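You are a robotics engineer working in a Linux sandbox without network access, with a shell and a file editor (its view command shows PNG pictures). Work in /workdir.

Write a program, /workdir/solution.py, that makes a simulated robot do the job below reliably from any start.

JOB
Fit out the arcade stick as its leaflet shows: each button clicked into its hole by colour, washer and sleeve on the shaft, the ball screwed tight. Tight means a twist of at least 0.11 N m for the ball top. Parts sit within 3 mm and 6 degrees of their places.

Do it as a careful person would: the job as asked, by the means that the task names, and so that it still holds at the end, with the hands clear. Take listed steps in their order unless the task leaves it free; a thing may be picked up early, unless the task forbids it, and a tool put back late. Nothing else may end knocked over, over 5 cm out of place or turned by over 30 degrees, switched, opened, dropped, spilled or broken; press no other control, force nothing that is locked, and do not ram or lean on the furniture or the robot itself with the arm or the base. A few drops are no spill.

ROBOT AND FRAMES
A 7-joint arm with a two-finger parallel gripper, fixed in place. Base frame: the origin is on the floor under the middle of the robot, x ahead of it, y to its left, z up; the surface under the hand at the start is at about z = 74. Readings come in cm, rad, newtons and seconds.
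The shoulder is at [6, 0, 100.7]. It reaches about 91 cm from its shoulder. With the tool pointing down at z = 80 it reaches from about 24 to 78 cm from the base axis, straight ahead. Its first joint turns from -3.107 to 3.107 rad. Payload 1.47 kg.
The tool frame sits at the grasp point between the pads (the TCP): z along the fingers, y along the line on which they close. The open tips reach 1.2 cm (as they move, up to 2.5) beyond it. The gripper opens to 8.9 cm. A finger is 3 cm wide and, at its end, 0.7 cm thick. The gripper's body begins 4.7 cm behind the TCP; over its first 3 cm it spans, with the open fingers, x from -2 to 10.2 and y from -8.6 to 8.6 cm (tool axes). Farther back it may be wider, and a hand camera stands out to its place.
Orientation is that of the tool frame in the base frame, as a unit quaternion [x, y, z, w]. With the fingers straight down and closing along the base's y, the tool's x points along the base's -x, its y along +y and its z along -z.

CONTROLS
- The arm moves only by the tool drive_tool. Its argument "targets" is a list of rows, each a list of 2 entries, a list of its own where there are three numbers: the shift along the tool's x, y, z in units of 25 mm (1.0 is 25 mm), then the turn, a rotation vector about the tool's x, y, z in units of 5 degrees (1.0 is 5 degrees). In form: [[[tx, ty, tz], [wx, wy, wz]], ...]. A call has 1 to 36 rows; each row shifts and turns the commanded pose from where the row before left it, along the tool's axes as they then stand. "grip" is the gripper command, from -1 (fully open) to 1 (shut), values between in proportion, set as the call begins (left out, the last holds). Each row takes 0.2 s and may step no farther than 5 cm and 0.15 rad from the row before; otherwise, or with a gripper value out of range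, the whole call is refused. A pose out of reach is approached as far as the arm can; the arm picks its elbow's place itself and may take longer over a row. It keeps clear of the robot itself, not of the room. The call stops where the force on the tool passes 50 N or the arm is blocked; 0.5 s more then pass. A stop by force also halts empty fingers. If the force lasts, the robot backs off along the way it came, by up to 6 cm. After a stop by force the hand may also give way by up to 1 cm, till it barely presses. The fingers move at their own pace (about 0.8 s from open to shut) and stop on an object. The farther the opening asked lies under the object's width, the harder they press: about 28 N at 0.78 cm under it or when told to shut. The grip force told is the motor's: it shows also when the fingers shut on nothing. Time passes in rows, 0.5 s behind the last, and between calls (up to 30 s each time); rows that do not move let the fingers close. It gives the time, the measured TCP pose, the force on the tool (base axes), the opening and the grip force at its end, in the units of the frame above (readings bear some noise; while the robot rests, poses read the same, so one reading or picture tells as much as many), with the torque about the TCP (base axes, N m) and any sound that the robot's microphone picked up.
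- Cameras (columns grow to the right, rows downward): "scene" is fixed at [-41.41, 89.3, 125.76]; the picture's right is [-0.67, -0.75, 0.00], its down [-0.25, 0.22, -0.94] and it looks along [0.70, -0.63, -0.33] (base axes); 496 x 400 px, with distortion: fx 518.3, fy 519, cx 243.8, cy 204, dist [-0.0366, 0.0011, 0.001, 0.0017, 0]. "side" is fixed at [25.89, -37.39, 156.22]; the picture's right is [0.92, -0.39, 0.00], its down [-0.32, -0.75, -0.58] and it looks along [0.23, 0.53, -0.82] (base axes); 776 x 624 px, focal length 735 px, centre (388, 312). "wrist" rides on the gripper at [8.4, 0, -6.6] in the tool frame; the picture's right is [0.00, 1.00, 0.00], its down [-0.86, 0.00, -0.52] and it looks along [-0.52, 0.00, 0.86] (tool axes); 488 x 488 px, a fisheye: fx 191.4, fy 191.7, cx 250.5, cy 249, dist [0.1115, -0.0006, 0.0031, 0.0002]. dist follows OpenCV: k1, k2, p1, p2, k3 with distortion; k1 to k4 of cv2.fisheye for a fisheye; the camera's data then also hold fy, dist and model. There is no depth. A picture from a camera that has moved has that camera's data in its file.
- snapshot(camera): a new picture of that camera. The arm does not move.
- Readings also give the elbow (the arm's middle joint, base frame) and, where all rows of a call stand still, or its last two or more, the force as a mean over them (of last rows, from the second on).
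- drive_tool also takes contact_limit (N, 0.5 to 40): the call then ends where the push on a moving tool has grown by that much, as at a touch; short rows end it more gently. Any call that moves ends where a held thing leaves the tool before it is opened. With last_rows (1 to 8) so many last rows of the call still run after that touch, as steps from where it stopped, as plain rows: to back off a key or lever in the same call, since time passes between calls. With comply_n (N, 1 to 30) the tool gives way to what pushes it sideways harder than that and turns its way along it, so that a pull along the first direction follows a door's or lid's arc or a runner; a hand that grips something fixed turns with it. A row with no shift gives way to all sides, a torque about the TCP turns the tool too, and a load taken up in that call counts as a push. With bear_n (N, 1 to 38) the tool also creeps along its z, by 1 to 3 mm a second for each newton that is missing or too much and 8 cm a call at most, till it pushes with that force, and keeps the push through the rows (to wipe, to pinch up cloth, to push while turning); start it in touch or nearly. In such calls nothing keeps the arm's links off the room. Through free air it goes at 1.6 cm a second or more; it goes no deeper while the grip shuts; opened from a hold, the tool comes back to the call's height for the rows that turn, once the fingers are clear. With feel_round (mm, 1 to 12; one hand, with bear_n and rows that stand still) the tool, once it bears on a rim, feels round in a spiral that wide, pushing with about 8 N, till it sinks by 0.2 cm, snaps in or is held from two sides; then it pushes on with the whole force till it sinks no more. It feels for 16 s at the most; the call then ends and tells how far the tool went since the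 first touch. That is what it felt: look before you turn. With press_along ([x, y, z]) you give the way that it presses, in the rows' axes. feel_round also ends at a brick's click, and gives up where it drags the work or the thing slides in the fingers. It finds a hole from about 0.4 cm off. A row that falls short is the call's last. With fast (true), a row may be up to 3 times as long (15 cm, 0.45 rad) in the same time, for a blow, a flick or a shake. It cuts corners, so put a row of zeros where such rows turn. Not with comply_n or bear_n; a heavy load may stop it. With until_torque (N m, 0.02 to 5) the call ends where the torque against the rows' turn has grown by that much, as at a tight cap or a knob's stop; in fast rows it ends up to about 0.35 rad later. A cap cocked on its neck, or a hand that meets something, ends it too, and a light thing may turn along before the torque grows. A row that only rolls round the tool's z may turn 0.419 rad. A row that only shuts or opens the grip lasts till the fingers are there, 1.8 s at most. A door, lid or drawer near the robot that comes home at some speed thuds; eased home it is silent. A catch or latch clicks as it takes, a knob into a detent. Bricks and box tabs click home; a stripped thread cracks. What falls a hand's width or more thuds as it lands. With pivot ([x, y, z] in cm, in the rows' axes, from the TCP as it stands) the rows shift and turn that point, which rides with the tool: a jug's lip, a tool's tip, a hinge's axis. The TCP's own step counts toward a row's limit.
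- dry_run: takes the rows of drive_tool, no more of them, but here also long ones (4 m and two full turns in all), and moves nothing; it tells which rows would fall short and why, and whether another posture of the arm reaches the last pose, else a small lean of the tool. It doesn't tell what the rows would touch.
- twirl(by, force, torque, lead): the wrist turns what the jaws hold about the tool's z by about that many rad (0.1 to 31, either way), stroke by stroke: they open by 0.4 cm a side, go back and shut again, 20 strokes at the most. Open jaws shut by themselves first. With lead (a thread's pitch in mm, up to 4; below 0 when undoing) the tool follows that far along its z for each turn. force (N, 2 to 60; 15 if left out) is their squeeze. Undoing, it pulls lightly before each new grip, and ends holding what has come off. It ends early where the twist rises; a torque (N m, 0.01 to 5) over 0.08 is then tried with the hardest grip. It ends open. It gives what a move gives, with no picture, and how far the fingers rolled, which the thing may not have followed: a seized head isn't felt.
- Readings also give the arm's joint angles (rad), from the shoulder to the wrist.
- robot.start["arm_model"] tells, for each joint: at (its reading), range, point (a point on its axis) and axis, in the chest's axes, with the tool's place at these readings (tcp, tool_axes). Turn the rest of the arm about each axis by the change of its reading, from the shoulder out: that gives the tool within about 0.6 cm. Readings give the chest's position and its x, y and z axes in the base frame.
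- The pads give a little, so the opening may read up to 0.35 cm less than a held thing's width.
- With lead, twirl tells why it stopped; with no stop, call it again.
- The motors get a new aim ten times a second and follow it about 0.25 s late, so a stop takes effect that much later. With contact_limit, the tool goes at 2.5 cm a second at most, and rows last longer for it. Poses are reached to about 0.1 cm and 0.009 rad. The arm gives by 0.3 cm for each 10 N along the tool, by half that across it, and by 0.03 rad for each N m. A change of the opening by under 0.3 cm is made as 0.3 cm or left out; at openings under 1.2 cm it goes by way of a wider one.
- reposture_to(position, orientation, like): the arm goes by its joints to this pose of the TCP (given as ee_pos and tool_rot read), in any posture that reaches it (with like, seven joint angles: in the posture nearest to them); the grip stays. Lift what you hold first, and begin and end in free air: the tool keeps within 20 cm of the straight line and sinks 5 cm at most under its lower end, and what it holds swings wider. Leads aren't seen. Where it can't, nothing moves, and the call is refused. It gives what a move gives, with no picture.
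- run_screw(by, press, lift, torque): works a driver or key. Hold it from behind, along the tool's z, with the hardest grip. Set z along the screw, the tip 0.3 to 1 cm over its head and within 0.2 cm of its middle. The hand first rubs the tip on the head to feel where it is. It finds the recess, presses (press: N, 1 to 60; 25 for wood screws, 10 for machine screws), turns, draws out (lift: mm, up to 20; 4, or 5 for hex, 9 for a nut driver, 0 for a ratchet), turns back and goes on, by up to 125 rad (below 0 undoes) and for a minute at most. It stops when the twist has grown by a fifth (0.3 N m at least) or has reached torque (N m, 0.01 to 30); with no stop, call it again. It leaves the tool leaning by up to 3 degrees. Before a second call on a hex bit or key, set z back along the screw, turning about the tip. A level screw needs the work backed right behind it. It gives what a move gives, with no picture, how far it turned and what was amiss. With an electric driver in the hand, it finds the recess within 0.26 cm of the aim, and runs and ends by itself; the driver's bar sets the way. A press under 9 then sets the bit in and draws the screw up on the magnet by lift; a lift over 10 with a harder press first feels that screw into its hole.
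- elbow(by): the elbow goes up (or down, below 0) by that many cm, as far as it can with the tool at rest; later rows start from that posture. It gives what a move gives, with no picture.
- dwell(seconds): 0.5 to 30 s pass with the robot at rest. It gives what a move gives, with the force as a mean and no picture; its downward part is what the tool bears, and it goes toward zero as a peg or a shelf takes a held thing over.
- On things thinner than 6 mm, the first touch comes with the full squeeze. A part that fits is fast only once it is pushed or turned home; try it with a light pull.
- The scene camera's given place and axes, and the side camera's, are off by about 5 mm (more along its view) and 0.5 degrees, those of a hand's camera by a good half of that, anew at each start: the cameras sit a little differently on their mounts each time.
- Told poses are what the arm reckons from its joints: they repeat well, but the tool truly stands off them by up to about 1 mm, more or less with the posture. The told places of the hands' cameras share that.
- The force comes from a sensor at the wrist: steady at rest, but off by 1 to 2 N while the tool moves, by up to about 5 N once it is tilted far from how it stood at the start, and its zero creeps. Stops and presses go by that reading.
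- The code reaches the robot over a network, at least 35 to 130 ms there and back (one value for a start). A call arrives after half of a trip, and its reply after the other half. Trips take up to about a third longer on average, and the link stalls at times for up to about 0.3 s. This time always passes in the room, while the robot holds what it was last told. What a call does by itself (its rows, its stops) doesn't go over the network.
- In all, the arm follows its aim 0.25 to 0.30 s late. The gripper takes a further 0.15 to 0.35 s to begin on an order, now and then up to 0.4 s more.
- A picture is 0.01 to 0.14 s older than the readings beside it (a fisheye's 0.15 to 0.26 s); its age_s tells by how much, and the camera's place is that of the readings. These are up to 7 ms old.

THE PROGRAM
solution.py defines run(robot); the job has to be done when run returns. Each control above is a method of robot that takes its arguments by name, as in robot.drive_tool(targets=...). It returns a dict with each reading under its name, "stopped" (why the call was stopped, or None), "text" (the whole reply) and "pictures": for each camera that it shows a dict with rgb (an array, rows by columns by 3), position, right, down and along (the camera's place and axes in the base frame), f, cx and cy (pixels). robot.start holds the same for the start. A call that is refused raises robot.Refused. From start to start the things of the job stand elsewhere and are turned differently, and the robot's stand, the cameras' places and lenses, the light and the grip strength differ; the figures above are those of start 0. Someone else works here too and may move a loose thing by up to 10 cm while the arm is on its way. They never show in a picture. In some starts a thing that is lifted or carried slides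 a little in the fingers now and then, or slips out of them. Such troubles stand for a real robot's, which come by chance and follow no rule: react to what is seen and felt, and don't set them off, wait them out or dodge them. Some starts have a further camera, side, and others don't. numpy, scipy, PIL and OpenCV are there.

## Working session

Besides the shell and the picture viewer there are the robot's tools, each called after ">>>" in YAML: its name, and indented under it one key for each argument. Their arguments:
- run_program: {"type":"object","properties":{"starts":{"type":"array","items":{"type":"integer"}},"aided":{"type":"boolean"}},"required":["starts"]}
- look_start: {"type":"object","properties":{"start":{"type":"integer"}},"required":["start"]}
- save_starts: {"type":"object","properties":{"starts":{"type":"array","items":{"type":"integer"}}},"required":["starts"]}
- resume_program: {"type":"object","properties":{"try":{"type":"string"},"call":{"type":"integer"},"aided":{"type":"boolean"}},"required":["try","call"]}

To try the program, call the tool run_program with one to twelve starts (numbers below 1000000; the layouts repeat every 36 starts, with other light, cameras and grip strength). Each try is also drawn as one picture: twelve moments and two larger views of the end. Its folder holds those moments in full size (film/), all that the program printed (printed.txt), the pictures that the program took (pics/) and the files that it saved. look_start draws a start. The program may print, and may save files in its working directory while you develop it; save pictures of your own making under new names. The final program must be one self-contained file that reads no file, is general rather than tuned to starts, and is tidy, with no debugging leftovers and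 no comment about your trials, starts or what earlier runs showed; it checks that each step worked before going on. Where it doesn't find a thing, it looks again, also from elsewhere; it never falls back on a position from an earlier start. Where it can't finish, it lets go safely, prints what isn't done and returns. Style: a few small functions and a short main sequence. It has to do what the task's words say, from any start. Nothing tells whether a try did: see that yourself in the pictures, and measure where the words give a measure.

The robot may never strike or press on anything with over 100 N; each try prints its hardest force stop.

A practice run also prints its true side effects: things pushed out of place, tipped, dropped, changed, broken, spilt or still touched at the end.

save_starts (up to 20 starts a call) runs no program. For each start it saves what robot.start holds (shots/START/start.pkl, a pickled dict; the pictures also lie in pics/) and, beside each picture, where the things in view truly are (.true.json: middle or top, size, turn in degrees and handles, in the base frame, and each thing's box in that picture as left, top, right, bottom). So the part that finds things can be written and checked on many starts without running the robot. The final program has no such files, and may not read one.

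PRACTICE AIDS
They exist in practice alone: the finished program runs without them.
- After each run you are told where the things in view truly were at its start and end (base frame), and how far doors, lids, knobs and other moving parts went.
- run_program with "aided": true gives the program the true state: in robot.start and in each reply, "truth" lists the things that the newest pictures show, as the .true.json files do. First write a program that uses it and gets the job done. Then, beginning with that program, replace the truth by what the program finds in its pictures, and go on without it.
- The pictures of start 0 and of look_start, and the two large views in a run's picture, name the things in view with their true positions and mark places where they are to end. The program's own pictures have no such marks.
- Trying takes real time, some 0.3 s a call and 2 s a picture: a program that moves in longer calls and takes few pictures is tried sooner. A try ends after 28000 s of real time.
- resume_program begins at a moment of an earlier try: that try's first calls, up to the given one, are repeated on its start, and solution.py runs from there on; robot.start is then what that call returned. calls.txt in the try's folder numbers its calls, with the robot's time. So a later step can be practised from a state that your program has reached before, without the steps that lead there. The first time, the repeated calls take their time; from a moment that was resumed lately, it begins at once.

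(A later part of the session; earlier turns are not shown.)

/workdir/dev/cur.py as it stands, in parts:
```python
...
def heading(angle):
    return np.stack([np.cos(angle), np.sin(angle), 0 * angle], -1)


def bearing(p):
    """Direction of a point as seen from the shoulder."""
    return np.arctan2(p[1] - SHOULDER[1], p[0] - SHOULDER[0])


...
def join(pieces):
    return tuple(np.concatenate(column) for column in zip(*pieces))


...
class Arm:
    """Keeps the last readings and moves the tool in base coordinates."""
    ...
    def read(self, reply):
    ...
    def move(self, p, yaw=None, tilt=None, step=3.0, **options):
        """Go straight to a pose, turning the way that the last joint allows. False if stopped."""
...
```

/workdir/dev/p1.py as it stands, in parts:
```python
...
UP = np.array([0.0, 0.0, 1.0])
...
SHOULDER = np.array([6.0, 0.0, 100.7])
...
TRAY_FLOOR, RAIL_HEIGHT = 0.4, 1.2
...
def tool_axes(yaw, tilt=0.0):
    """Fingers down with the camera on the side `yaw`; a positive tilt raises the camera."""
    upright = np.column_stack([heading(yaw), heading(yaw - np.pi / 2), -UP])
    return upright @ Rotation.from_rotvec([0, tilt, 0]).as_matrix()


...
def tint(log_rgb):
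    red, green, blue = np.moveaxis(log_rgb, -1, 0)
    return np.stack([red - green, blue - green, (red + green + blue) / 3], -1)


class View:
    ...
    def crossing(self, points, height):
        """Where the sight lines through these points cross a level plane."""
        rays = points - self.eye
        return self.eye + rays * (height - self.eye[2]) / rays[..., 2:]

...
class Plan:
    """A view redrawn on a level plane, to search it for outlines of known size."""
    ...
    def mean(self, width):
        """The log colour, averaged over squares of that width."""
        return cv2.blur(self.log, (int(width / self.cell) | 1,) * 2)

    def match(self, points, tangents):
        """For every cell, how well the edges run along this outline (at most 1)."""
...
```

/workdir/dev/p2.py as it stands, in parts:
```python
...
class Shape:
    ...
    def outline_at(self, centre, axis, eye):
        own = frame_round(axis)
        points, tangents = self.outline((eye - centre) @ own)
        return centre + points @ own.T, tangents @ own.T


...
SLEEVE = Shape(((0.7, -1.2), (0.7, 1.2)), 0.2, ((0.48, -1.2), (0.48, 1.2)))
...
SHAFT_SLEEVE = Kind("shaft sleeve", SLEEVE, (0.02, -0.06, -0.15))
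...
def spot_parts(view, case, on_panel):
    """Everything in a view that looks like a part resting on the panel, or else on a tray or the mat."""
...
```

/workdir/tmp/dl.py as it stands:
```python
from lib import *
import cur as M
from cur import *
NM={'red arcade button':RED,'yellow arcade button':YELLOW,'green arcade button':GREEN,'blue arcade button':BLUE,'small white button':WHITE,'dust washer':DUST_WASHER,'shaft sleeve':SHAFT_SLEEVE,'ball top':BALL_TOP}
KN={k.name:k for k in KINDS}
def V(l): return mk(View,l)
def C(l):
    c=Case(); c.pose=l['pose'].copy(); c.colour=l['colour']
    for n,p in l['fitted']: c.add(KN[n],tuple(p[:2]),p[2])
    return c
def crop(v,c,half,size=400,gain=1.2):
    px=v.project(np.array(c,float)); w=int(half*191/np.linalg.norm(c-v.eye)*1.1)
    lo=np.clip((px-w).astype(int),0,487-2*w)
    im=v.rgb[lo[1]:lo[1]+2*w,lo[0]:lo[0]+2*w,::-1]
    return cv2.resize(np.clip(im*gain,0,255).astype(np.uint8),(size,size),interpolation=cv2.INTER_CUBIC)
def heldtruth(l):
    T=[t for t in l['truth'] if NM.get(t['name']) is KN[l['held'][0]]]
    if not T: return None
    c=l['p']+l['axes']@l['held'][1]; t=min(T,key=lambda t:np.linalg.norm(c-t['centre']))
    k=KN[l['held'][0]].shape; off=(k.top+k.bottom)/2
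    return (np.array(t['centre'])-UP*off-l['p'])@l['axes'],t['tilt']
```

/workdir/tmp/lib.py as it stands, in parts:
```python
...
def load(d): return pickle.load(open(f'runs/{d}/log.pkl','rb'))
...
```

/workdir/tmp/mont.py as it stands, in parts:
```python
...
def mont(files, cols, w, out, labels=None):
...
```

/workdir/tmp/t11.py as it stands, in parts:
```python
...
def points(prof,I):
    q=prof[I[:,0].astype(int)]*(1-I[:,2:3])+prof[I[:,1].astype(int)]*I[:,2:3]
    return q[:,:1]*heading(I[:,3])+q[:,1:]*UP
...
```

View /workdir/tmp/o.png

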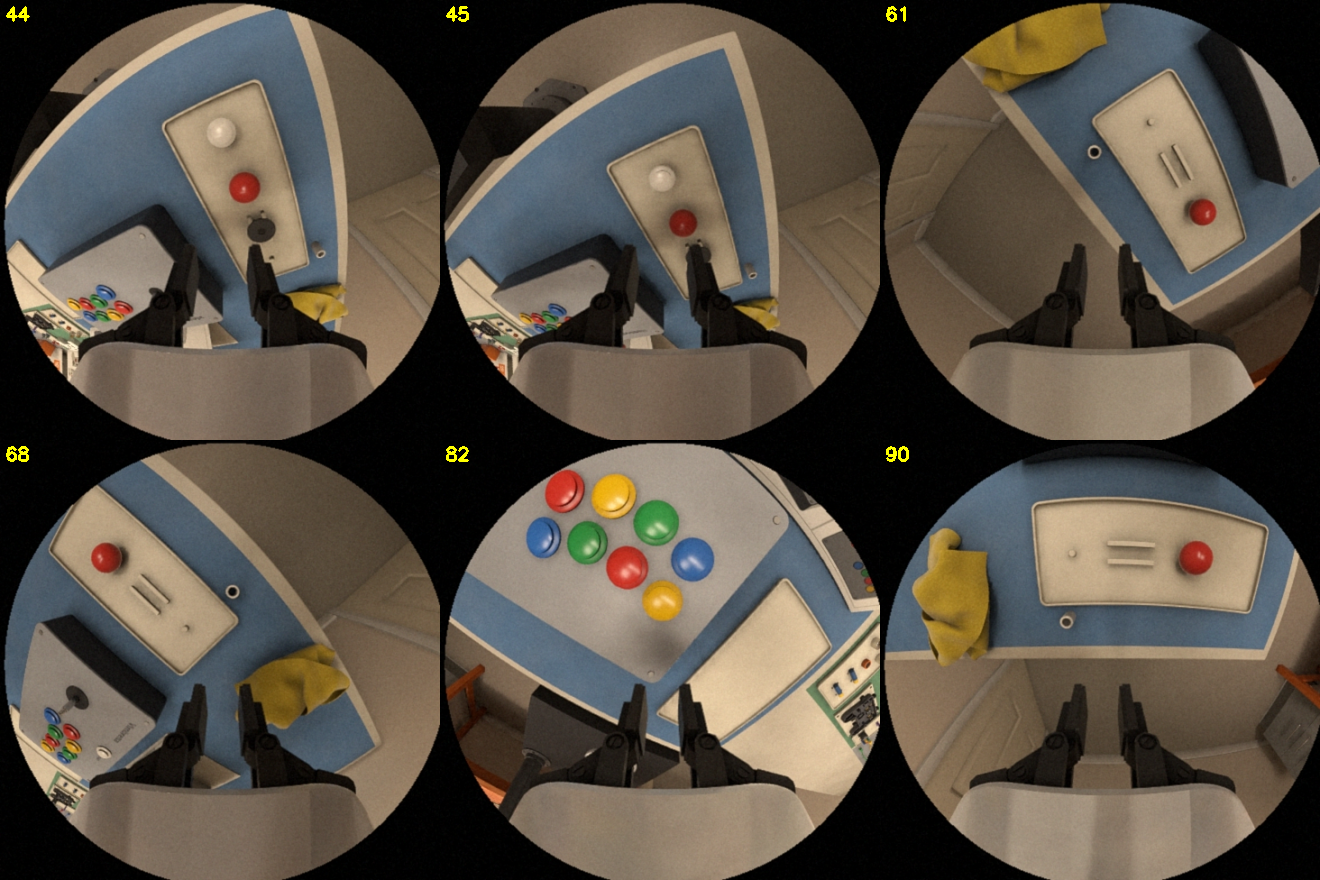

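```bash
cd /workdir && cp solution.py tmp/sol_013.py && cat dev/cur.py > solution.py && cat >> solution.py <<'EOF'

def run(robot):
    arm = Arm(robot)
    print(robot.start['text'][:1500])
    print([ (j['at'], j['range']) for j in robot.start.get('arm_model', {}).get('joints', [])] if isinstance(robot.start.get('arm_model'), dict) else robot.start.get('arm_model'))
    goal = np.array([31.41, 47.01, 81.9])
    arm.move(goal, step=0.5, contact_limit=8); print(arm.reply['text'][:900])
    arm.move(goal, step=0.5); print(arm.reply['text'][:900])
    arm.move(goal, step=2); print(arm.reply['text'][:900])
    print(list(arm.reply))
EOF
```

```text
(no output)
```

>>> resume_program:
  try: "013_start8"
  call: 309

```text
start 8: the program ran to its end; ended at 456 s after 3 calls; force stops 0; side effects: none; picture: runs/014_start8/film.png
truly, at the start (base frame, cm): arcade stick case middle [45.7, 21.9, 78.7], turned -89.0 degrees; dust washer middle [44.2, 47.0, 75.3], turned -90.0 degrees; shaft sleeve middle [51.0, 54.1, 75.2], turned -96.0 degrees; red arcade button middle [44.2, -9.2, 75.8], turned -90.0 degrees; yellow arcade button middle [31.4, -2.5, 75.8], turned -90.0 degrees; green arcade button middle [37.8, -9.3, 75.8], turned -90.0 degrees; blue arcade button middle [50.6, -2.4, 75.8], turned -90.0 degrees; blue arcade button middle [31.4, -9.3, 75.8], turned -90.0 degrees; green arcade button middle [44.2, -2.4, 75.8], turned -90.0 degrees; red arcade button middle [37.8, -2.5, 75.8], turned -90.0 degrees; yellow arcade button middle [50.6, -9.2, 75.8], turned -90.0 degrees; small white button middle [31.4, 47.0, 75.8], turned -90.0 degrees; ball top middle [37.6, 47.0, 76.0], turned -90.0 degrees; button tray middle [41.0, -5.9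, 74.5], turned -90.0 degrees; battery cell middle [51.3, -24.4, 74.9], turned -90.0 degrees; battery cell middle [55.3, -24.4, 74.9], turned -90.0 degrees
truly, at the end (base frame, cm): arcade stick case middle [45.7, 21.9, 78.7], turned -89.0 degrees; dust washer middle [44.2, 47.0, 75.3], turned -90.0 degrees; shaft sleeve middle [51.0, 54.1, 75.2], turned -96.0 degrees; red arcade button middle [46.6, 22.7, 79.3], turned -46.0 degrees; yellow arcade button middle [43.6, 11.3, 79.3], turned -67.0 degrees; green arcade button middle [44.1, 18.9, 79.3], turned -46.0 degrees; blue arcade button middle [47.6, 11.3, 79.3], turned -72.0 degrees; blue arcade button middle [42.6, 22.6, 79.3], turned -39.0 degrees; green arcade button middle [48.1, 15.1, 79.3], turned -64.0 degrees; red arcade button middle [44.1, 15.1, 79.3], turned -62.0 degrees; yellow arcade button middle [48.1, 18.9, 79.3], turned -57.0 degrees; small white button middle [31.4, 47.0, 75.8], turned -90.0 degrees; ball top middle [37.6, 47.0, 76.0], turned -90.0 degrees; lever tray middle [41.0, 47.0, 74.6], turned -90.0 degrees; duster middle [65.5, 50.8, 76.1], its own corners [[62.3, 47.1, 74.1], [69.0, 41.8, 74.1], [60.4, 45.6, 74.1], [72.3, 54.4, 74.1]], 18% lying open
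time_s: 453.4
ee_pos: [34.73, 45.62, 87.03]
tool_rot: [0.204, 0.979, 0.001, 0.001]
wrist_force: [0.3, 0.4, 0.0]
torque: [-0.05, 0.05, 0.0]
opening: 3.6
grip_force: 0.1
joint angles: [3.058, -1.159, -1.583, 1.813, -1.176, 1.463, -1.023]
elbow: [33.18, 2.99, 112.4]
out of reach, approached as far as the arm can: row 2 (row 2: joint 1 at its end (1 is at the shoulder); short by 0.9 cm and 0.0 rad)
joints allow a turn about the tool's z of: [4.014, -1.92]
chest position: [-0.0, 0.01, 100.69]
chest axes: [[1.0, 0.0, 0.0], [0.0, 1.0, 0.0], [0.0, 0.0, 1.0]]
[]
time_s: 454.2
ee_pos: [34.72, 45.63, 86.89]
tool_rot: [0.204, 0.979, 0.001, 0.001]
wrist_force: [0.1, 0.4, 0.4]
torque: [-0.06, 0.02, 0.0]
opening: 3.6
grip_force: 0.1
joint angles: [3.06, -1.189, -1.566, 1.812, -1.201, 1.484, -1.016]
elbow: [33.49, 2.99, 111.6]
out of reach, approached as far as the arm can: row 1 (row 1: joint 1 at its end (1 is at the shoulder); short by 0.3 cm and 0.0 rad)
joints allow a turn about the tool's z of: [4.014, -1.92]
chest position: [-0.0, 0.01, 100.69]
chest axes: [[1.0, 0.0, 0.0], [0.0, 1.0, 0.0], [0.0, 0.0, 1.0]]
time_s: 455.4
ee_pos: [34.54, 45.72, 86.32]
tool_rot: [0.209, 0.978, 0.001, 0.001]
wrist_force: [0.1, 0.1, 0.1]
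torque: [-0.01, 0.02, 0.01]
opening: 3.6
grip_force: 0.1
joint angles: [3.063, -1.218, -1.559, 1.817, -1.229, 1.496, -0.995]
elbow: [33.79, 3.11, 110.9]
out of reach, approached as far as the arm can: row 3 (row 3: joint 1 at its end (1 is at the shoulder); short by 0.6 cm and 0.0 rad)
joints allow a turn about the tool's z of: [4.014, -2.094]
chest position: [-0.0, 0.01, 100.69]
chest axes: [[1.0, 0.0, 0.0], [0.0, 1.0, 0.0], [0.0, 0.0, 1.0]]
time_s: 456.2
ee_pos: [34.41, 45.79, 86.12]
tool_rot: [0.213, 0.977, 0.002, 0.001]
wrist_force: [0.3, 0.1, 0.3]
torque: [0.0, 0.05, 0.01]
opening: 3.6
grip_force: 0.0
joint angles: [3.065, -1.218, -1.564, 1.819, -1.23, 1.491, -0.983]
elbow: [33.79, 3.11, 110.9]
out of reach, approached as far as the arm can: row 1 (row 1: joint 1 at its end (1 is at the shoulder); short by 1.6 cm and 0.0 rad)
joints allow a turn about the tool's z of: [4.014, -2.094]
chest position: [-0.0, 0.01, 100.69]
chest axes: [[1.0, 0.0, 0.0], [0.0, 1.0, 0.0], [0.0, 0.0, 1.0]]
['stopped', 'text', 'time_s', 'ee_pos', 'tool_rot', 'wrist_force', 'torque', 'opening', 'grip_force', 'joint angles', 'elbow', 'out of reach, approached as far as the arm can', "joints allow a turn about the tool's z of", 'chest position', 'chest axes', 'pictures']
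```

```bash
cd /workdir && cat dev/cur.py > solution.py && cat >> solution.py <<'EOF'

def run(robot):
    arm = Arm(robot)
    def show(tag): r = arm.reply; print(tag, r['time_s'], r['ee_pos'], r['joint angles'], r['elbow'], r['stopped'], [k + ': ' + str(r[k]) for k in r if k not in ('stopped', 'text', 'time_s', 'ee_pos', 'tool_rot', 'wrist_force', 'torque', 'opening', 'grip_force', 'joint angles', 'elbow', 'chest position', 'chest axes', 'pictures')])
    for _ in range(2):
        arm.read(robot.elbow(by=30)); show('elbow')
    q = arm.reply['joint angles']
    arm.read(robot.reposture_to(position=arm.p.tolist(), orientation=arm.reply['tool_rot'], like=[bearing(arm.p), 0.1, 0, 1.3, 0, 1.2, q[6]])); show('repo')
    arm.move(np.array([31.41, 47.01, 81.9]), step=0.5, contact_limit=8); show('move')
EOF
python3 - <<'EOF'
import pickle,glob
s=pickle.load(open(sorted(glob.glob('/workdir/shots/*/start.pkl'))[0],'rb'))
print(s['arm_model'])
EOF
```

```text
{'at': [0.93078, -0.17052, 0.0075, 1.9169, 0.00105, 1.39539, -2.20435], 'range': [[-3.05433, 3.05433], [-2.02458, 2.05949], [-3.05433, 3.05433], [-0.05236, 3.15905], [-3.05433, 3.05433], [-1.65806, 3.10669], [-3.05433, 3.05433]], 'point': [[6.0, 0.0, 0.0], [6.0, 0.0, 0.0], [3.03, -3.99, 28.88], [6.09, 0.19, 29.77], [26.83, 28.48, 31.41], [26.83, 28.48, 31.41], [31.32, 34.6, 21.71]], 'axis': [[0.0, 0.0, 1.0], [-0.8021, 0.5972, 0.0], [-0.1013, -0.1361, 0.9855], [-0.8065, 0.5912, -0.0013], [0.5823, 0.794, -0.1747], [-0.8064, 0.5914, -0.0002], [0.0, -0.0004, -1.0]], 'slides': [False, False, False, False, False, False, False], 'tcp': [31.32, 34.6, 6.73], 'tool_axes': [[-1.0, -0.0008, 0.0], [-0.0008, 1.0, -0.0004], [0.0, -0.0004, -1.0]]}
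```

>>> resume_program:
  try: "013_start8"
  call: 309

```text
start 8: the program ran to its end; ended at 462 s after 4 calls; force stops 0; side effects: none; picture: runs/015_start8/film.png
truly, at the start (base frame, cm): arcade stick case middle [45.7, 21.9, 78.7], turned -89.0 degrees; dust washer middle [44.2, 47.0, 75.3], turned -90.0 degrees; shaft sleeve middle [51.0, 54.1, 75.2], turned -96.0 degrees; red arcade button middle [44.2, -9.2, 75.8], turned -90.0 degrees; yellow arcade button middle [31.4, -2.5, 75.8], turned -90.0 degrees; green arcade button middle [37.8, -9.3, 75.8], turned -90.0 degrees; blue arcade button middle [50.6, -2.4, 75.8], turned -90.0 degrees; blue arcade button middle [31.4, -9.3, 75.8], turned -90.0 degrees; green arcade button middle [44.2, -2.4, 75.8], turned -90.0 degrees; red arcade button middle [37.8, -2.5, 75.8], turned -90.0 degrees; yellow arcade button middle [50.6, -9.2, 75.8], turned -90.0 degrees; small white button middle [31.4, 47.0, 75.8], turned -90.0 degrees; ball top middle [37.6, 47.0, 76.0], turned -90.0 degrees; button tray middle [41.0, -5.9, 74.5], turned -90.0 degrees; battery cell middle [51.3, -24.4, 74.9], turned -90.0 degrees; battery cell middle [55.3, -24.4, 74.9], turned -90.0 degrees
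truly, at the end (base frame, cm): arcade stick case middle [45.7, 21.9, 78.7], turned -89.0 degrees; dust washer middle [44.2, 47.0, 75.3], turned -90.0 degrees; shaft sleeve middle [51.0, 54.1, 75.2], turned -96.0 degrees; red arcade button middle [46.6, 22.7, 79.3], turned -46.0 degrees; yellow arcade button middle [43.6, 11.3, 79.3], turned -67.0 degrees; green arcade button middle [44.1, 18.9, 79.3], turned -46.0 degrees; blue arcade button middle [47.6, 11.3, 79.3], turned -72.0 degrees; blue arcade button middle [42.6, 22.6, 79.3], turned -39.0 degrees; green arcade button middle [48.1, 15.1, 79.3], turned -64.0 degrees; red arcade button middle [44.1, 15.1, 79.3], turned -62.0 degrees; yellow arcade button middle [48.1, 18.9, 79.3], turned -57.0 degrees; small white button middle [31.4, 47.0, 75.8], turned -90.0 degrees; ball top middle [37.6, 47.0, 76.0], turned -90.0 degrees; lever tray middle [41.0, 47.0, 74.6], turned -90.0 degrees; duster middle [65.5, 50.8, 76.1], its own corners [[62.3, 47.1, 74.1], [69.0, 41.8, 74.1], [60.4, 45.6, 74.1], [72.3, 54.4, 74.1]], 18% lying open
elbow 454.3 [34.74, 45.61, 87.04] [3.06, -1.122, -1.609, 1.815, -1.143, 1.431, -1.035] [32.8, 3.09, 113.19] None ['out of reach, approached as far as the arm can: row 1']
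elbow 455.2 [34.75, 45.61, 87.03] [3.06, -1.122, -1.609, 1.815, -1.145, 1.431, -1.035] [32.79, 3.0, 113.19] None ['out of reach, approached as far as the arm can: row 1']
repo 458.9 [34.78, 45.62, 87.03] [0.476, 0.394, 0.59, 1.894, -0.269, 0.932, -1.538] [18.22, 9.6, 126.1] None []
move 462.1 [31.42, 46.97, 81.92] [0.553, 0.469, 0.565, 1.953, -0.342, 0.813, -1.421] [19.18, 11.39, 124.81] None ["joints allow a turn about the tool's z of: [5.411, -2.094]"]
```

```bash
cd /workdir && cat > tmp/t39.py <<'EOF'
from dl import *
L=load('013_start8')
P=[]
for l in L[:60]:
    ax=l['axes']; yaw=np.arctan2(ax[0,1],-ax[1,1]); tilt=np.arctan2(ax[:,2]@heading(yaw),-ax[2,2])
    P.append([*np.round(l['p'][:2],1).tolist(), round(max(float(l['p'][2]),87.0),1), round(float(yaw),2), round(float(tilt),2)])
open('dev/e10.py','w').write('''
POSES = %r
def run(robot):
    arm = Arm(robot)
    for fix in (0, 1):
        out = []
        for x, y, z, yaw, tilt in POSES[:46]:
            arm.move(np.array([x, y, z]), yaw, tilt)
            q = arm.reply['joint angles']; s = f"{q[0] - bearing(arm.p):.1f},{q[1]:.1f},{q[2]:.1f}"
            if fix and abs(q[2]) > 0.4:
                t = arm.reply['time_s']; p = arm.p; arm.read(robot.elbow(by=20)); q = arm.reply['joint angles']; s += f"->{q[0] - bearing(arm.p):.1f},{q[1]:.1f},{q[2]:.1f}({arm.reply['time_s'] - t:.1f}s,{np.linalg.norm(arm.p - p):.2f})"
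            out.append(s)
        print(' '.join(out))
        arm.move(np.array([40, 30, 100.]), 0.6, 0.0)
        arm.read(robot.reposture_to(position=arm.p.tolist(), orientation=arm.reply['tool_rot'], like=[bearing(arm.p), 0, 0, 1.7, 0, 1.3, 0])); print(arm.reply['joint angles'])
''' % P)
EOF
python3 tmp/t39.py; cat dev/cur.py dev/e10.py > solution.py
```

```text
(no output)
```

>>> run_program:
  starts: [8]
  aided: true

```text
start 8: the program ran to its end; ended at 216 s after 111 calls; force stops 0; side effects: none; picture: runs/016_start8/film.png
truly, at the start (base frame, cm): arcade stick case middle [45.7, 21.9, 78.7], turned -89.0 degrees; dust washer middle [44.2, 47.0, 75.3], turned -90.0 degrees; shaft sleeve middle [51.0, 54.1, 75.2], turned -96.0 degrees; red arcade button middle [44.2, -9.2, 75.8], turned -90.0 degrees; yellow arcade button middle [31.4, -2.5, 75.8], turned -90.0 degrees; green arcade button middle [37.8, -9.3, 75.8], turned -90.0 degrees; blue arcade button middle [50.6, -2.4, 75.8], turned -90.0 degrees; blue arcade button middle [31.4, -9.3, 75.8], turned -90.0 degrees; green arcade button middle [44.2, -2.4, 75.8], turned -90.0 degrees; red arcade button middle [37.8, -2.5, 75.8], turned -90.0 degrees; yellow arcade button middle [50.6, -9.2, 75.8], turned -90.0 degrees; small white button middle [31.4, 47.0, 75.8], turned -90.0 degrees; ball top middle [37.6, 47.0, 76.0], turned -90.0 degrees; button tray middle [41.0, -5.9, 74.5], turned -90.0 degrees; battery cell middle [51.3, -24.4, 74.9], turned -90.0 degrees; battery cell middle [55.3, -24.4, 74.9], turned -90.0 degrees
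truly, at the end (base frame, cm): arcade stick case middle [45.7, 21.9, 78.7], turned -89.0 degrees; dust washer middle [44.2, 47.0, 75.3], turned -90.0 degrees; shaft sleeve middle [51.0, 54.1, 75.2], turned -96.0 degrees; red arcade button middle [44.2, -9.2, 75.8], turned -90.0 degrees; yellow arcade button middle [31.4, -2.5, 75.8], turned -90.0 degrees; green arcade button middle [37.8, -9.3, 75.8], turned -90.0 degrees; blue arcade button middle [50.6, -2.4, 75.8], turned -90.0 degrees; blue arcade button middle [31.4, -9.3, 75.8], turned -90.0 degrees; green arcade button middle [44.2, -2.4, 75.8], turned -90.0 degrees; red arcade button middle [37.8, -2.5, 75.8], turned -90.0 degrees; yellow arcade button middle [50.6, -9.2, 75.8], turned -90.0 degrees; small white button middle [31.4, 47.0, 75.8], turned -90.0 degrees; ball top middle [37.6, 47.0, 76.0], turned -90.0 degrees; lever tray middle [41.0, 47.0, 74.6], turned -90.0 degrees; leaflet middle [69.3, 9.8, 87.3], turned -90.0 degrees; duster middle [65.5, 50.8, 76.1], its own corners [[62.3, 47.1, 74.1], [69.0, 41.8, 74.1], [60.4, 45.6, 74.1], [72.3, 54.4, 74.1]], 18% lying open
-0.5,-0.3,0.4 -0.8,-0.1,0.8 -0.8,-0.0,0.8 -0.6,-0.3,0.6 -0.5,0.0,0.5 -0.5,0.2,0.5 -0.2,0.3,0.3 -0.2,0.1,0.2 -0.1,-0.2,0.2 -0.0,-0.5,0.0 0.0,-0.6,-0.0 0.1,-0.5,-0.1 -0.5,-0.1,0.5 -0.4,-0.1,0.3 -0.4,-0.1,0.4 -0.8,0.2,0.8 -0.4,0.1,0.5 0.7,-0.2,-0.9 1.9,-0.2,-1.9 1.1,-0.2,-1.1 1.4,-0.6,-1.3 1.3,-0.5,-1.3 1.3,-0.5,-1.3 1.8,-0.5,-1.7 1.8,-0.5,-1.7 1.7,-0.4,-1.7 1.7,-0.4,-1.7 1.7,-0.5,-1.7 1.1,-0.9,-1.0 0.9,-0.9,-0.9 0.9,-0.9,-0.9 1.8,-0.2,-1.8 1.2,-0.6,-1.2 1.0,-0.6,-1.0 1.0,-0.6,-1.0 1.8,-0.2,-1.8 1.1,-0.6,-1.1 0.9,-0.6,-0.9 0.9,-0.6,-0.9 1.4,-0.1,-1.4 0.9,-0.9,-0.9 0.7,-0.8,-0.8 0.7,-0.9,-0.8 1.3,-0.2,-1.3 0.7,0.5,-0.7 0.7,0.4,-0.8
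[0.812, -0.068, -0.086, 2.019, -0.009, 1.192, 0.138]
0.2,-0.2,-0.2 -0.2,-0.1,0.2 -0.2,-0.0,0.2 -0.1,-0.2,0.1 0.0,0.0,-0.0 0.0,0.2,-0.0 0.1,0.3,-0.1 0.2,0.1,-0.2 0.3,-0.2,-0.3 0.3,-0.6,-0.3 0.3,-0.6,-0.4 0.4,-0.6,-0.4->0.2,-0.6,-0.2(1.1s,0.10) -0.2,-0.1,0.2 -0.1,-0.1,0.1 -0.1,-0.1,0.1 -0.5,0.2,0.6->-0.5,0.2,0.6(0.9s,0.05) -0.2,0.1,0.2 0.7,-0.2,-1.0->0.7,-0.2,-1.0(0.9s,0.07) 1.9,-0.3,-1.8->1.9,-0.2,-1.9(1.0s,0.01) 1.1,-0.2,-1.1->0.9,-0.2,-0.8(1.2s,0.05) 1.2,-0.4,-1.2->0.8,-0.2,-0.8(1.3s,0.04) 0.6,-0.2,-0.6->0.6,-0.2,-0.6(0.9s,0.06) 0.6,-0.2,-0.6->0.6,-0.2,-0.6(0.9s,0.02) 0.5,0.1,-0.5->0.5,0.1,-0.5(0.9s,0.02) 0.7,0.1,-0.7->0.7,0.1,-0.7(1.0s,0.04) 0.6,0.1,-0.6->0.6,0.1,-0.6(0.8s,0.02) 0.6,0.1,-0.6->0.6,0.1,-0.6(0.9s,0.02) 0.5,0.1,-0.5->0.5,0.1,-0.5(0.9s,0.05) 0.7,-0.6,-0.7->0.5,-0.6,-0.5(1.1s,0.05) 0.3,-0.6,-0.3 0.3,-0.6,-0.3 0.1,0.1,-0.1 0.5,-0.3,-0.5->0.5,-0.3,-0.5(0.9s,0.05) 0.3,-0.3,-0.3 0.3,-0.3,-0.3 0.1,0.0,-0.1 0.4,-0.3,-0.4 0.2,-0.4,-0.2 0.2,-0.4,-0.2 0.1,-0.0,-0.1 0.3,-0.6,-0.4 0.2,-0.7,-0.2 0.2,-0.7,-0.2 0.2,-0.1,-0.2 -0.2,0.4,0.3 -0.3,0.3,0.3
[0.628, -0.075, 0.091, 2.032, 0.009, 1.18, 0.11]
```

```bash
cd /workdir && cat > tmp/t40.py <<'EOF'
from dl import *
from scipy.optimize import least_squares
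m=pickle.load(open(sorted(glob.glob('/workdir/shots/*/start.pkl'))[0],'rb'))['arm_model']
def fk(q):
    R=np.eye(3); t=np.zeros(3)
    for a,p,ax,x in zip(m['at'],m['point'],m['axis'],q):
        r=Rotation.from_rotvec(np.array(ax)*(x-a)).as_matrix(); p=np.array(p)
        t=R@(p-r@p)+t; R=R@r
    return R@m['tcp']+t+[0,0,100.7], R@np.array(m['tool_axes']).T
def ik(p,yaw,q3,q0):
    def f(q):
        a,R=fk(q); return np.r_[a-p,30*Rotation.from_matrix(R.T@tool_axes(yaw)).as_rotvec(),30*(q[2]-q3)]
    return least_squares(f,q0).x
for rad,z in ((35,96),(42,96),(50,96),(60,96),(42,90)):
  for q3 in (-1.0,-1.4,-1.8):
    p=np.r_[(SHOULDER+rad*heading(0.8))[:2],z]; q=qa=ik(p,0.8,0,[.8,0,0,1.5,0,1.3,0])
    for s in np.linspace(0,q3,20): q=ik(p,0.8,s,q)
    path=[fk(qa+s*(q-qa)) for s in np.linspace(0,1,21)]
    d=np.array([a-p for a,_ in path])@np.column_stack([heading(.8),heading(.8+np.pi/2),UP])
    print(rad,z,q.round(1),'dev',d.min(0).round(1),d.max(0).round(1),'tilt',round(max(np.arccos(-R[2,2]) for _,R in path),2))
EOF
python3 tmp/t40.py
```

```text
35 96 [ 2.  -0.9 -1.   2.4 -0.7  1.4  0.6] dev [-1.  -0.8 -0. ] [-0.   0.   4.8] tilt nan
35 96 [ 2.3 -0.8 -1.3  2.2 -0.7  1.4  0.6] dev [-0.  -1.  -2.6] [3.9 0.1 5.9] tilt nan
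35 96 [ 2.4  0.9 -1.9  2.3  0.8  1.4 -0.7] dev [ -5.6  -2.8 -15.2] [3.2 2.2 0. ] tilt nan
42 96 [ 1.9 -0.3 -1.   2.2 -0.3  1.1  0.2] dev [-0.  -0.2  0. ] [0.  0.  1.8] tilt nan
42 96 [ 2.4 -0.6 -1.4  2.1 -0.6  1.3  0.5] dev [-0.  -0.8 -0.7] [1.6 0.  6.4] tilt nan
42 96 [ 2.4  0.7 -1.8  2.1  0.7  1.3 -0.5] dev [ -3.4  -2.  -11.5] [1.  0.5 0. ] tilt nan
50 96 [ 1.7  0.2 -1.   1.9  0.2  1.1 -0.1] dev [-0.2 -0.  -1.2] [0. 0. 0.] tilt nan
50 96 [ 2.   0.4 -1.4  1.9  0.5  1.2 -0.3] dev [-1.1 -0.7 -5. ] [0. 0. 0.] tilt nan
50 96 [ 2.   1.1 -1.8  1.8  1.1  1.7 -0.7] dev [ -6.9  -6.3 -14.2] [ 0. -0.  0.] tilt nan
60 96 [ 1.5  0.7 -1.   1.4  0.6  1.3 -0.3] dev [-0.9 -0.9 -3.4] [-0.  0.  0.] tilt nan
60 96 [ 1.6  0.9 -1.4  1.4  0.9  1.5 -0.5] dev [-2.7 -3.5 -7.6] [-0.  0.  0.] tilt nan
60 96 [ 1.6  1.3 -1.8  1.4  1.3  1.8 -0.6] dev [ -6.   -8.8 -12. ] [-0.  0.  0.] tilt nan
42 90 [ 1.8 -0.1 -1.   2.3 -0.2  0.9  0.1] dev [-0.  -0.1  0. ] [0.2 0.  0.8] tilt nan
42 90 [ 2.3 -0.7 -1.4  2.3 -0.7  1.1  0.6] dev [-0.  -1.4 -0. ] [0.4 0.  8.4] tilt nan
42 90 [ 2.5  0.4 -1.8  2.3  0.4  1.  -0.3] dev [-2.7 -0.6 -6.8] [0.  0.8 0. ] tilt nan/workdir/tmp/t40.py:20: RuntimeWarning: invalid value encountered in arccos
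  print(rad,z,q.round(1),'dev',d.min(0).round(1),d.max(0).round(1),'tilt',round(max(np.arccos(-R[2,2]) for _,R in path),2))
```

```bash
cd /workdir && cat > tmp/t41.py <<'EOF'
from dl import *
L=load('013_start8'); ims=[]
T=np.array([51.05,54.08,75.2])
for i in (61,68,75,90):
    v=V(L[i]); c=C(L[i]); print(i,v.eye,[(p.centre.round(1).tolist(),p.axis.round(1).tolist(),round(float(p.score),2)) for p in spot_parts(v,c,False) if p.kind is SHAFT_SLEEVE])
    floor=c.table+TRAY_FLOOR; drop=v.eye[2]-floor-1.5; plan=Plan(v,v.eye-drop*UP,drop,drop/180)
    pts,tan=SLEEVE.outline_at(np.r_[v.eye[:2],floor+1.2],UP,v.eye); m=plan.match(v.crossing(pts,floor+1.5)-v.eye,tan)
    near=np.linalg.norm(plan.points[...,:2]-T[:2],axis=2)<1; k=np.unravel_index((m*near).argmax(),m.shape)
    print('  match',m[k],'bore',((plan.mean(1.4)-plan.mean(0.5)).mean(2)/0.4)[k],'tint',tint(plan.mean(0.75*1.4)-c.colour)[k], 'tint1.4',tint(plan.mean(1.4)-c.colour)[k])
    ims.append(crop(v,T,2,300))
mont(ims,4,300,'tmp/o.png')
EOF
python3 tmp/t41.py
```

```text
61 [50.399 52.873 95.292] [([61.3, 60.5, 75.0], [0.0, 1.0, 0.0], 0.57), ([45.6, 47.0, 75.0], [1.0, 0.0, 0.0], 0.53), ([43.2, 47.1, 75.0], [1.0, 0.0, 0.0], 0.5), ([46.2, 58.5, 75.0], [1.0, 0.0, 0.0], 0.44), ([53.1, 58.5, 75.0], [1.0, 0.0, 0.0], 0.44)]
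  match 0.98017794 bore 2.9180086 tint [-0.004  0.002 -1.112] tint1.4 [-0.015  0.01  -0.625]
68 [50.404 53.685 95.343] [([61.2, 60.7, 75.0], [0.0, 1.0, 0.0], 0.58), ([62.4, 60.6, 75.0], [0.0, 1.0, 0.0], 0.53), ([54.4, 58.6, 75.0], [1.0, 0.0, 0.0], 0.49), ([43.1, 47.1, 75.0], [1.0, 0.0, 0.0], 0.47), ([51.5, 58.6, 75.0], [1.0, 0.0, 0.0], 0.46)]
  match 0.945854 bore 3.0864987 tint [-0.016 -0.007 -1.1  ] tint1.4 [-0.029  0.012 -0.627]
75 [50.635 53.565 95.375] [([61.5, 60.7, 75.0], [0.0, 1.0, 0.0], 0.64), ([43.3, 58.6, 75.0], [1.0, 0.0, 0.0], 0.47), ([45.8, 58.6, 75.0], [1.0, 0.0, 0.0], 0.47), ([45.3, 47.4, 75.0], [1.0, 0.0, 0.0], 0.46), ([39.1, 58.6, 75.0], [1.0, 0.0, 0.0], 0.45)]
  match 0.9587409 bore 3.1787004 tint [ 0.    -0.017 -1.129] tint1.4 [-0.016  0.007 -0.647]
90 [46.703 48.548 94.331] [([51.1, 54.0, 75.1], [0.0, 0.0, 1.0], 0.96), ([51.2, 54.3, 74.6], [0.6, 0.8, 0.0], 0.62), ([33.5, 58.3, 75.0], [1.0, 0.0, 0.0], 0.55), ([45.6, 58.3, 75.0], [1.0, 0.0, 0.0], 0.55), ([42.7, 58.3, 75.0], [1.0, 0.0, 0.0], 0.54), ([30.9, 58.3, 75.0], [1.0, 0.0, 0.0], 0.54)]
  match 0.97160244 bore 1.446485 tint [ 0.036 -0.067 -0.433] tint1.4 [ 0.019 -0.043 -0.331]
```

View /workdir/tmp/o.png

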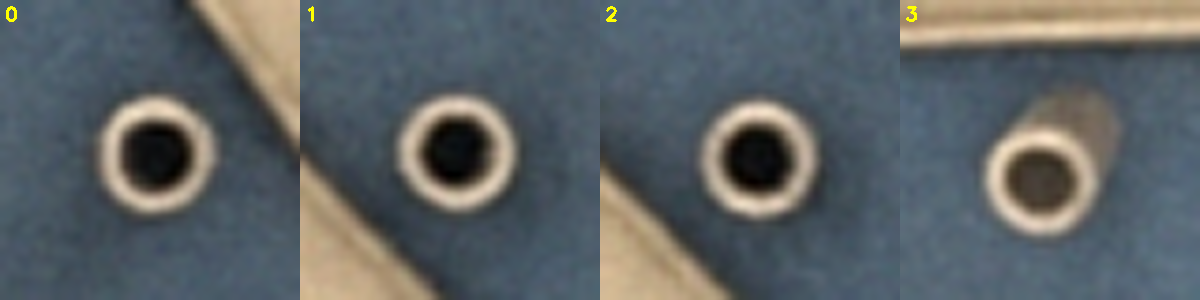

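```bash
cd /workdir && grep -n "  case v.*\[0\.[0-6]" -A3 -B2 runs/013_start23/notes.txt runs/013_start25/notes.txt | cut -c1-220; grep -h "insert/move\|insert/rest\|insert v" runs/013_*/notes.txt | grep -v fit_ball | grep -A2 "insert/move" | cut -c1-150 | head -50
```

```text
runs/013_start23/notes.txt-89-  310.4 #218 placing_pose v34 grasp rel1.65 t-0.0028282830612982065
runs/013_start23/notes.txt-90-  314.4 #222 seen_in_hand v35 green button[-0.01, -0.05, 1.99][0.04, -0.0, -1.0]s0.68
runs/013_start23/notes.txt:91:  314.4 #222   case v35 [0.007 0.007 0.001 0.   ] [0.89]
runs/013_start23/notes.txt-92-  321.7 #227 insert v35  [0.01, -0.0, -0.7] F [1.4, 2.1, 0.6]
runs/013_start23/notes.txt-93-  330.1 #232     install/fit_button/move/drive [41.72, 15.24, 83.24] open 0.0 F [-0.4, 0.2, 1.0] snap stopped in row 10: the force on the tool changed by as much as was asked; the commanded 
runs/013_start23/notes.txt-94-  344.4 #242 settled v37 red button[45.14, -13.54, 76.53][0.0, -0.0, 1.0]s0.86
--
runs/013_start23/notes.txt-147-  503.1 #354   case v51 [ 0.048 -0.003  0.001 -0.002] [0.82]
runs/013_start23/notes.txt-148-  513.2 #359 insert v51  [-0.03, -0.01, -2.87] F [-0.7, 0.1, -0.1]
runs/013_start23/notes.txt:149:  519.8 #365   case v52 [ 0.054 -0.022  0.    -0.013] [0.51]
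runs/013_start23/notes.txt-150-  519.8 #365 confirm v52 dust washer[45.47, 26.9, 80.08][-0.0, -0.0, 1.0]s0.98
runs/013_start23/notes.txt-151-  531.7 #373 settled v54 shaft sleeve[48.16, 46.06, 75.65][0.0, -0.0, 1.0]s0.86
runs/013_start23/notes.txt-152-  531.7 #373 inspect v54 shaft sleeve[48.16, 46.06, 75.65][0.0, -0.0, 1.0]s0.86 grasp rel1.50 t0
--
runs/013_start25/notes.txt-148-  512.6 #368 placing_pose v56 grasp rel-0.75 t0.008000591552878416
runs/013_start25/notes.txt-149-  516.0 #372 seen_in_hand v57 dust washer[0.01, 0.06, 2.06][0.01, 0.0, -1.0]s0.93
runs/013_start25/notes.txt:150:  516.0 #372   case v57 [0.063 0.057 0.    0.005] [0.68]
runs/013_start25/notes.txt-151-  525.8 #377 insert v57  [0.01, 0.04, -2.74] F [-0.2, 0.1, 0.2]
runs/013_start25/notes.txt-152-  531.8 #383   case v58 [-0.016 -0.018  0.    -0.005] [0.83]
runs/013_start25/notes.txt-153-  531.8 #383 confirm v58 dust washer[49.66, 23.8, 79.94][-0.0, 0.0, 1.0]s0.96
--
runs/013_start25/notes.txt-159-  551.1 #399 placing_pose v61 grasp rel-2.10 t-0.0039942755149211424
runs/013_start25/notes.txt-160-  554.2 #403 seen_in_hand v62 shaft sleeve[-0.01, -0.03, 2.31][0.31, 0.0, -0.95]s0.79
runs/013_start25/notes.txt:161:  554.2 #403   case v62 [0.249 0.004 0.    0.034] [0.21]
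runs/013_start25/notes.txt-162-  561.2 #409 placing_pose v64 grasp rel-0.60 t0.11210707509594854
runs/013_start25/notes.txt-163-  564.7 #412 seen_in_hand v65 shaft sleeve[-0.01, 0.03, 2.18][0.34, 0.0, -0.94]s0.72
runs/013_start25/notes.txt-164-  564.7 #412   case v65 [ 0.144 -0.112  0.001 -0.009] [0.83]
  607.6 #405     fit_sleeve/insert/move/drive [27.78, 65.27, 85.26] open 1.41 F [-0.1, -0.3, -0.1] None stopped in row 20: the force on the tool chang
  607.6 #405 insert v62  [-0.07, -0.03, -2.09] F [-0.1, -0.3, -0.1]
  655.1 #435 insert v67  [-0.13, 0.12, -0.3] F [0.0, -1.1, 1.1]
--
  366.9 #262     fit_button/insert/move/drive [26.88, 52.04, 83.67] open 3.27 F [0.3, -0.2, 0.6] None stopped in row 8: the force on the tool changed 
  373.9 #263     fit_button/insert/rest/drive [26.74, 52.06, 82.39] open 3.27 F [-0.2, -0.6, 1.2] None stopped in row 3: it sank and bears again, or i
  373.9 #263 insert v40  [-0.12, -0.07, -1.66] F [-0.2, -0.6, 1.2]
--
  548.9 #390     fit_sleeve/insert/move/drive [17.35, 64.94, 85.13] open 1.32 F [-1.1, 0.1, 0.5] None stopped in row 19: the force on the tool changed
  548.9 #390 insert v57  [-0.02, -0.02, -2.13] F [-1.1, 0.1, 0.5]
  597.6 #420 insert v62  [-0.1, -0.13, -0.31] F [0.6, 1.0, 1.2]
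--
  553.4 #389     fit_sleeve/insert/move/drive [45.48, 26.39, 86.53] open 1.32 F [-0.8, 0.1, 0.8] None stopped in row 9: the force on the tool changed 
  557.5 #390     fit_sleeve/insert/rest/drive [45.37, 26.32, 85.63] open 1.32 F [-0.7, 0.6, 0.7] None stopped in row 3: it sank and bears again, or is
  569.3 #398     fit_sleeve/insert/move/drive [45.27, 26.91, 86.45] open 1.32 F [-1.0, 0.7, 0.1] None stopped in row 9: the force on the tool changed 
  575.9 #399     fit_sleeve/insert/rest/drive [45.35, 26.95, 83.99] open 1.27 F [-0.1, 1.0, 0.7] None stopped in row 3: it sank and bears again, or is
  575.9 #399 insert v57  [-0.16, -0.03, -2.99] F [-0.1, 1.0, 0.7]
--
  202.7 #131     fit_button/insert/move/drive [36.09, 51.31, 83.67] open 3.28 F [0.0, -0.2, 0.9] None stopped in row 8: the force on the tool changed 
  209.3 #132     fit_button/insert/rest/drive [36.04, 51.35, 82.41] open 3.28 F [0.2, 0.2, 0.6] None stopped in row 3: it sank and bears again, or is 
  209.3 #132 insert v23  [-0.11, -0.03, -1.57] F [0.2, 0.2, 0.6]
--
  691.6 #453     fit_sleeve/insert/move/drive [22.86, 60.47, 85.29] open 1.4 F [0.0, 0.5, -0.6] None stopped in row 20: the force on the tool changed 
  691.6 #453 insert v76  [0.01, -0.0, -2.09] F [0.0, 0.5, -0.6]
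  738.1 #483 insert v81  [-0.1, -0.01, -0.29] F [0.0, 0.5, 0.5]
--
  571.5 #416     fit_sleeve/insert/move/drive [49.38, 23.77, 86.44] open 1.32 F [-0.5, 0.4, 0.6] None stopped in row 12: the force on the tool changed
  575.3 #417     fit_sleeve/insert/rest/drive [49.38, 23.86, 85.21] open 1.32 F [0.7, 0.9, 1.0] None stopped in row 3: it sank and bears again, or is 
  575.3 #417 insert v65  [-0.18, -0.06, -2.07] F [0.7, 0.9, 1.0]
--
  434.1 #314     fit_button/insert/move/drive [42.3, -1.05, 83.59] open 3.28 F [0.2, -0.3, 0.2] None stopped in row 6: the force on the tool changed b
  442.3 #315     fit_button/insert/rest/drive [42.17, -1.06, 82.34] open 3.28 F [1.0, 0.2, 0.5] None stopped in row 3: it sank and bears again, or is 
  442.3 #315 insert v49  [-0.0, -0.02, -1.53] F [1.0, 0.2, 0.5]
--
  581.7 #404     fit_washer/insert/move/drive [44.55, 18.51, 84.58] open 3.82 F [-0.1, 0.0, 0.3] None stopped in row 12: the force on the tool changed
  601.7 #405 insert v65  [-0.0, -0.14, -3.24] F [5.4, 3.6, -2.1]
  651.7 #443     fit_sleeve/insert/move/drive [44.63, 18.61, 86.4] open 1.33 F [0.3, -0.3, 0.1] None stopped in row 12: the force on the tool changed 
  657.4 #444     fit_sleeve/insert/rest/drive [44.49, 18.58, 83.94] open 1.33 F [0.3, -0.7, 0.7] None stopped in row 3: it sank and bears again, or is
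  657.4 #444 insert v73  [0.08, -0.1, -3.49] F [0.3, -0.7, 0.7]
--
  193.1 #135     fit_button/insert/move/drive [48.1, 15.12, 83.53] open 3.32 F [0.1, 0.1, 0.0] None stopped in row 6: the force on the tool changed by
  212.1 #136 insert v23  [0.06, -0.12, -1.59] F [-0.1, -0.1, 3.2]
  252.1 #168 insert v27  [0.04, -0.08, -0.86] F [0.2, 0.2, 0.2]
--
  338.2 #232     fit_button/insert/move/drive [43.94, 19.08, 83.7] open 3.29 F [0.4, 0.5, -0.1] None stopped in row 6: the force on the tool changed b
  350.8 #233     fit_button/insert/rest/drive [43.72, 19.38, 83.1] open 3.29 F [0.6, 1.7, 0.8] None stopped in row 3: it sank and bears again, or is h
  350.8 #233 insert v35  [-0.36, -0.22, -0.69] F [0.6, 1.7, 0.8]
--
  799.4 #530     fit_sleeve/insert/move/drive [45.13, 30.8, 86.43] open 1.33 F [-0.3, 0.7, 0.7] None stopped in row 12: the force on the tool changed 
  806.7 #531     fit_sleeve/insert/rest/drive [45.18, 30.98, 83.92] open 1.33 F [0.0, 0.9, 0.7] None stopped in row 3: it sank and bears again, or is 
```

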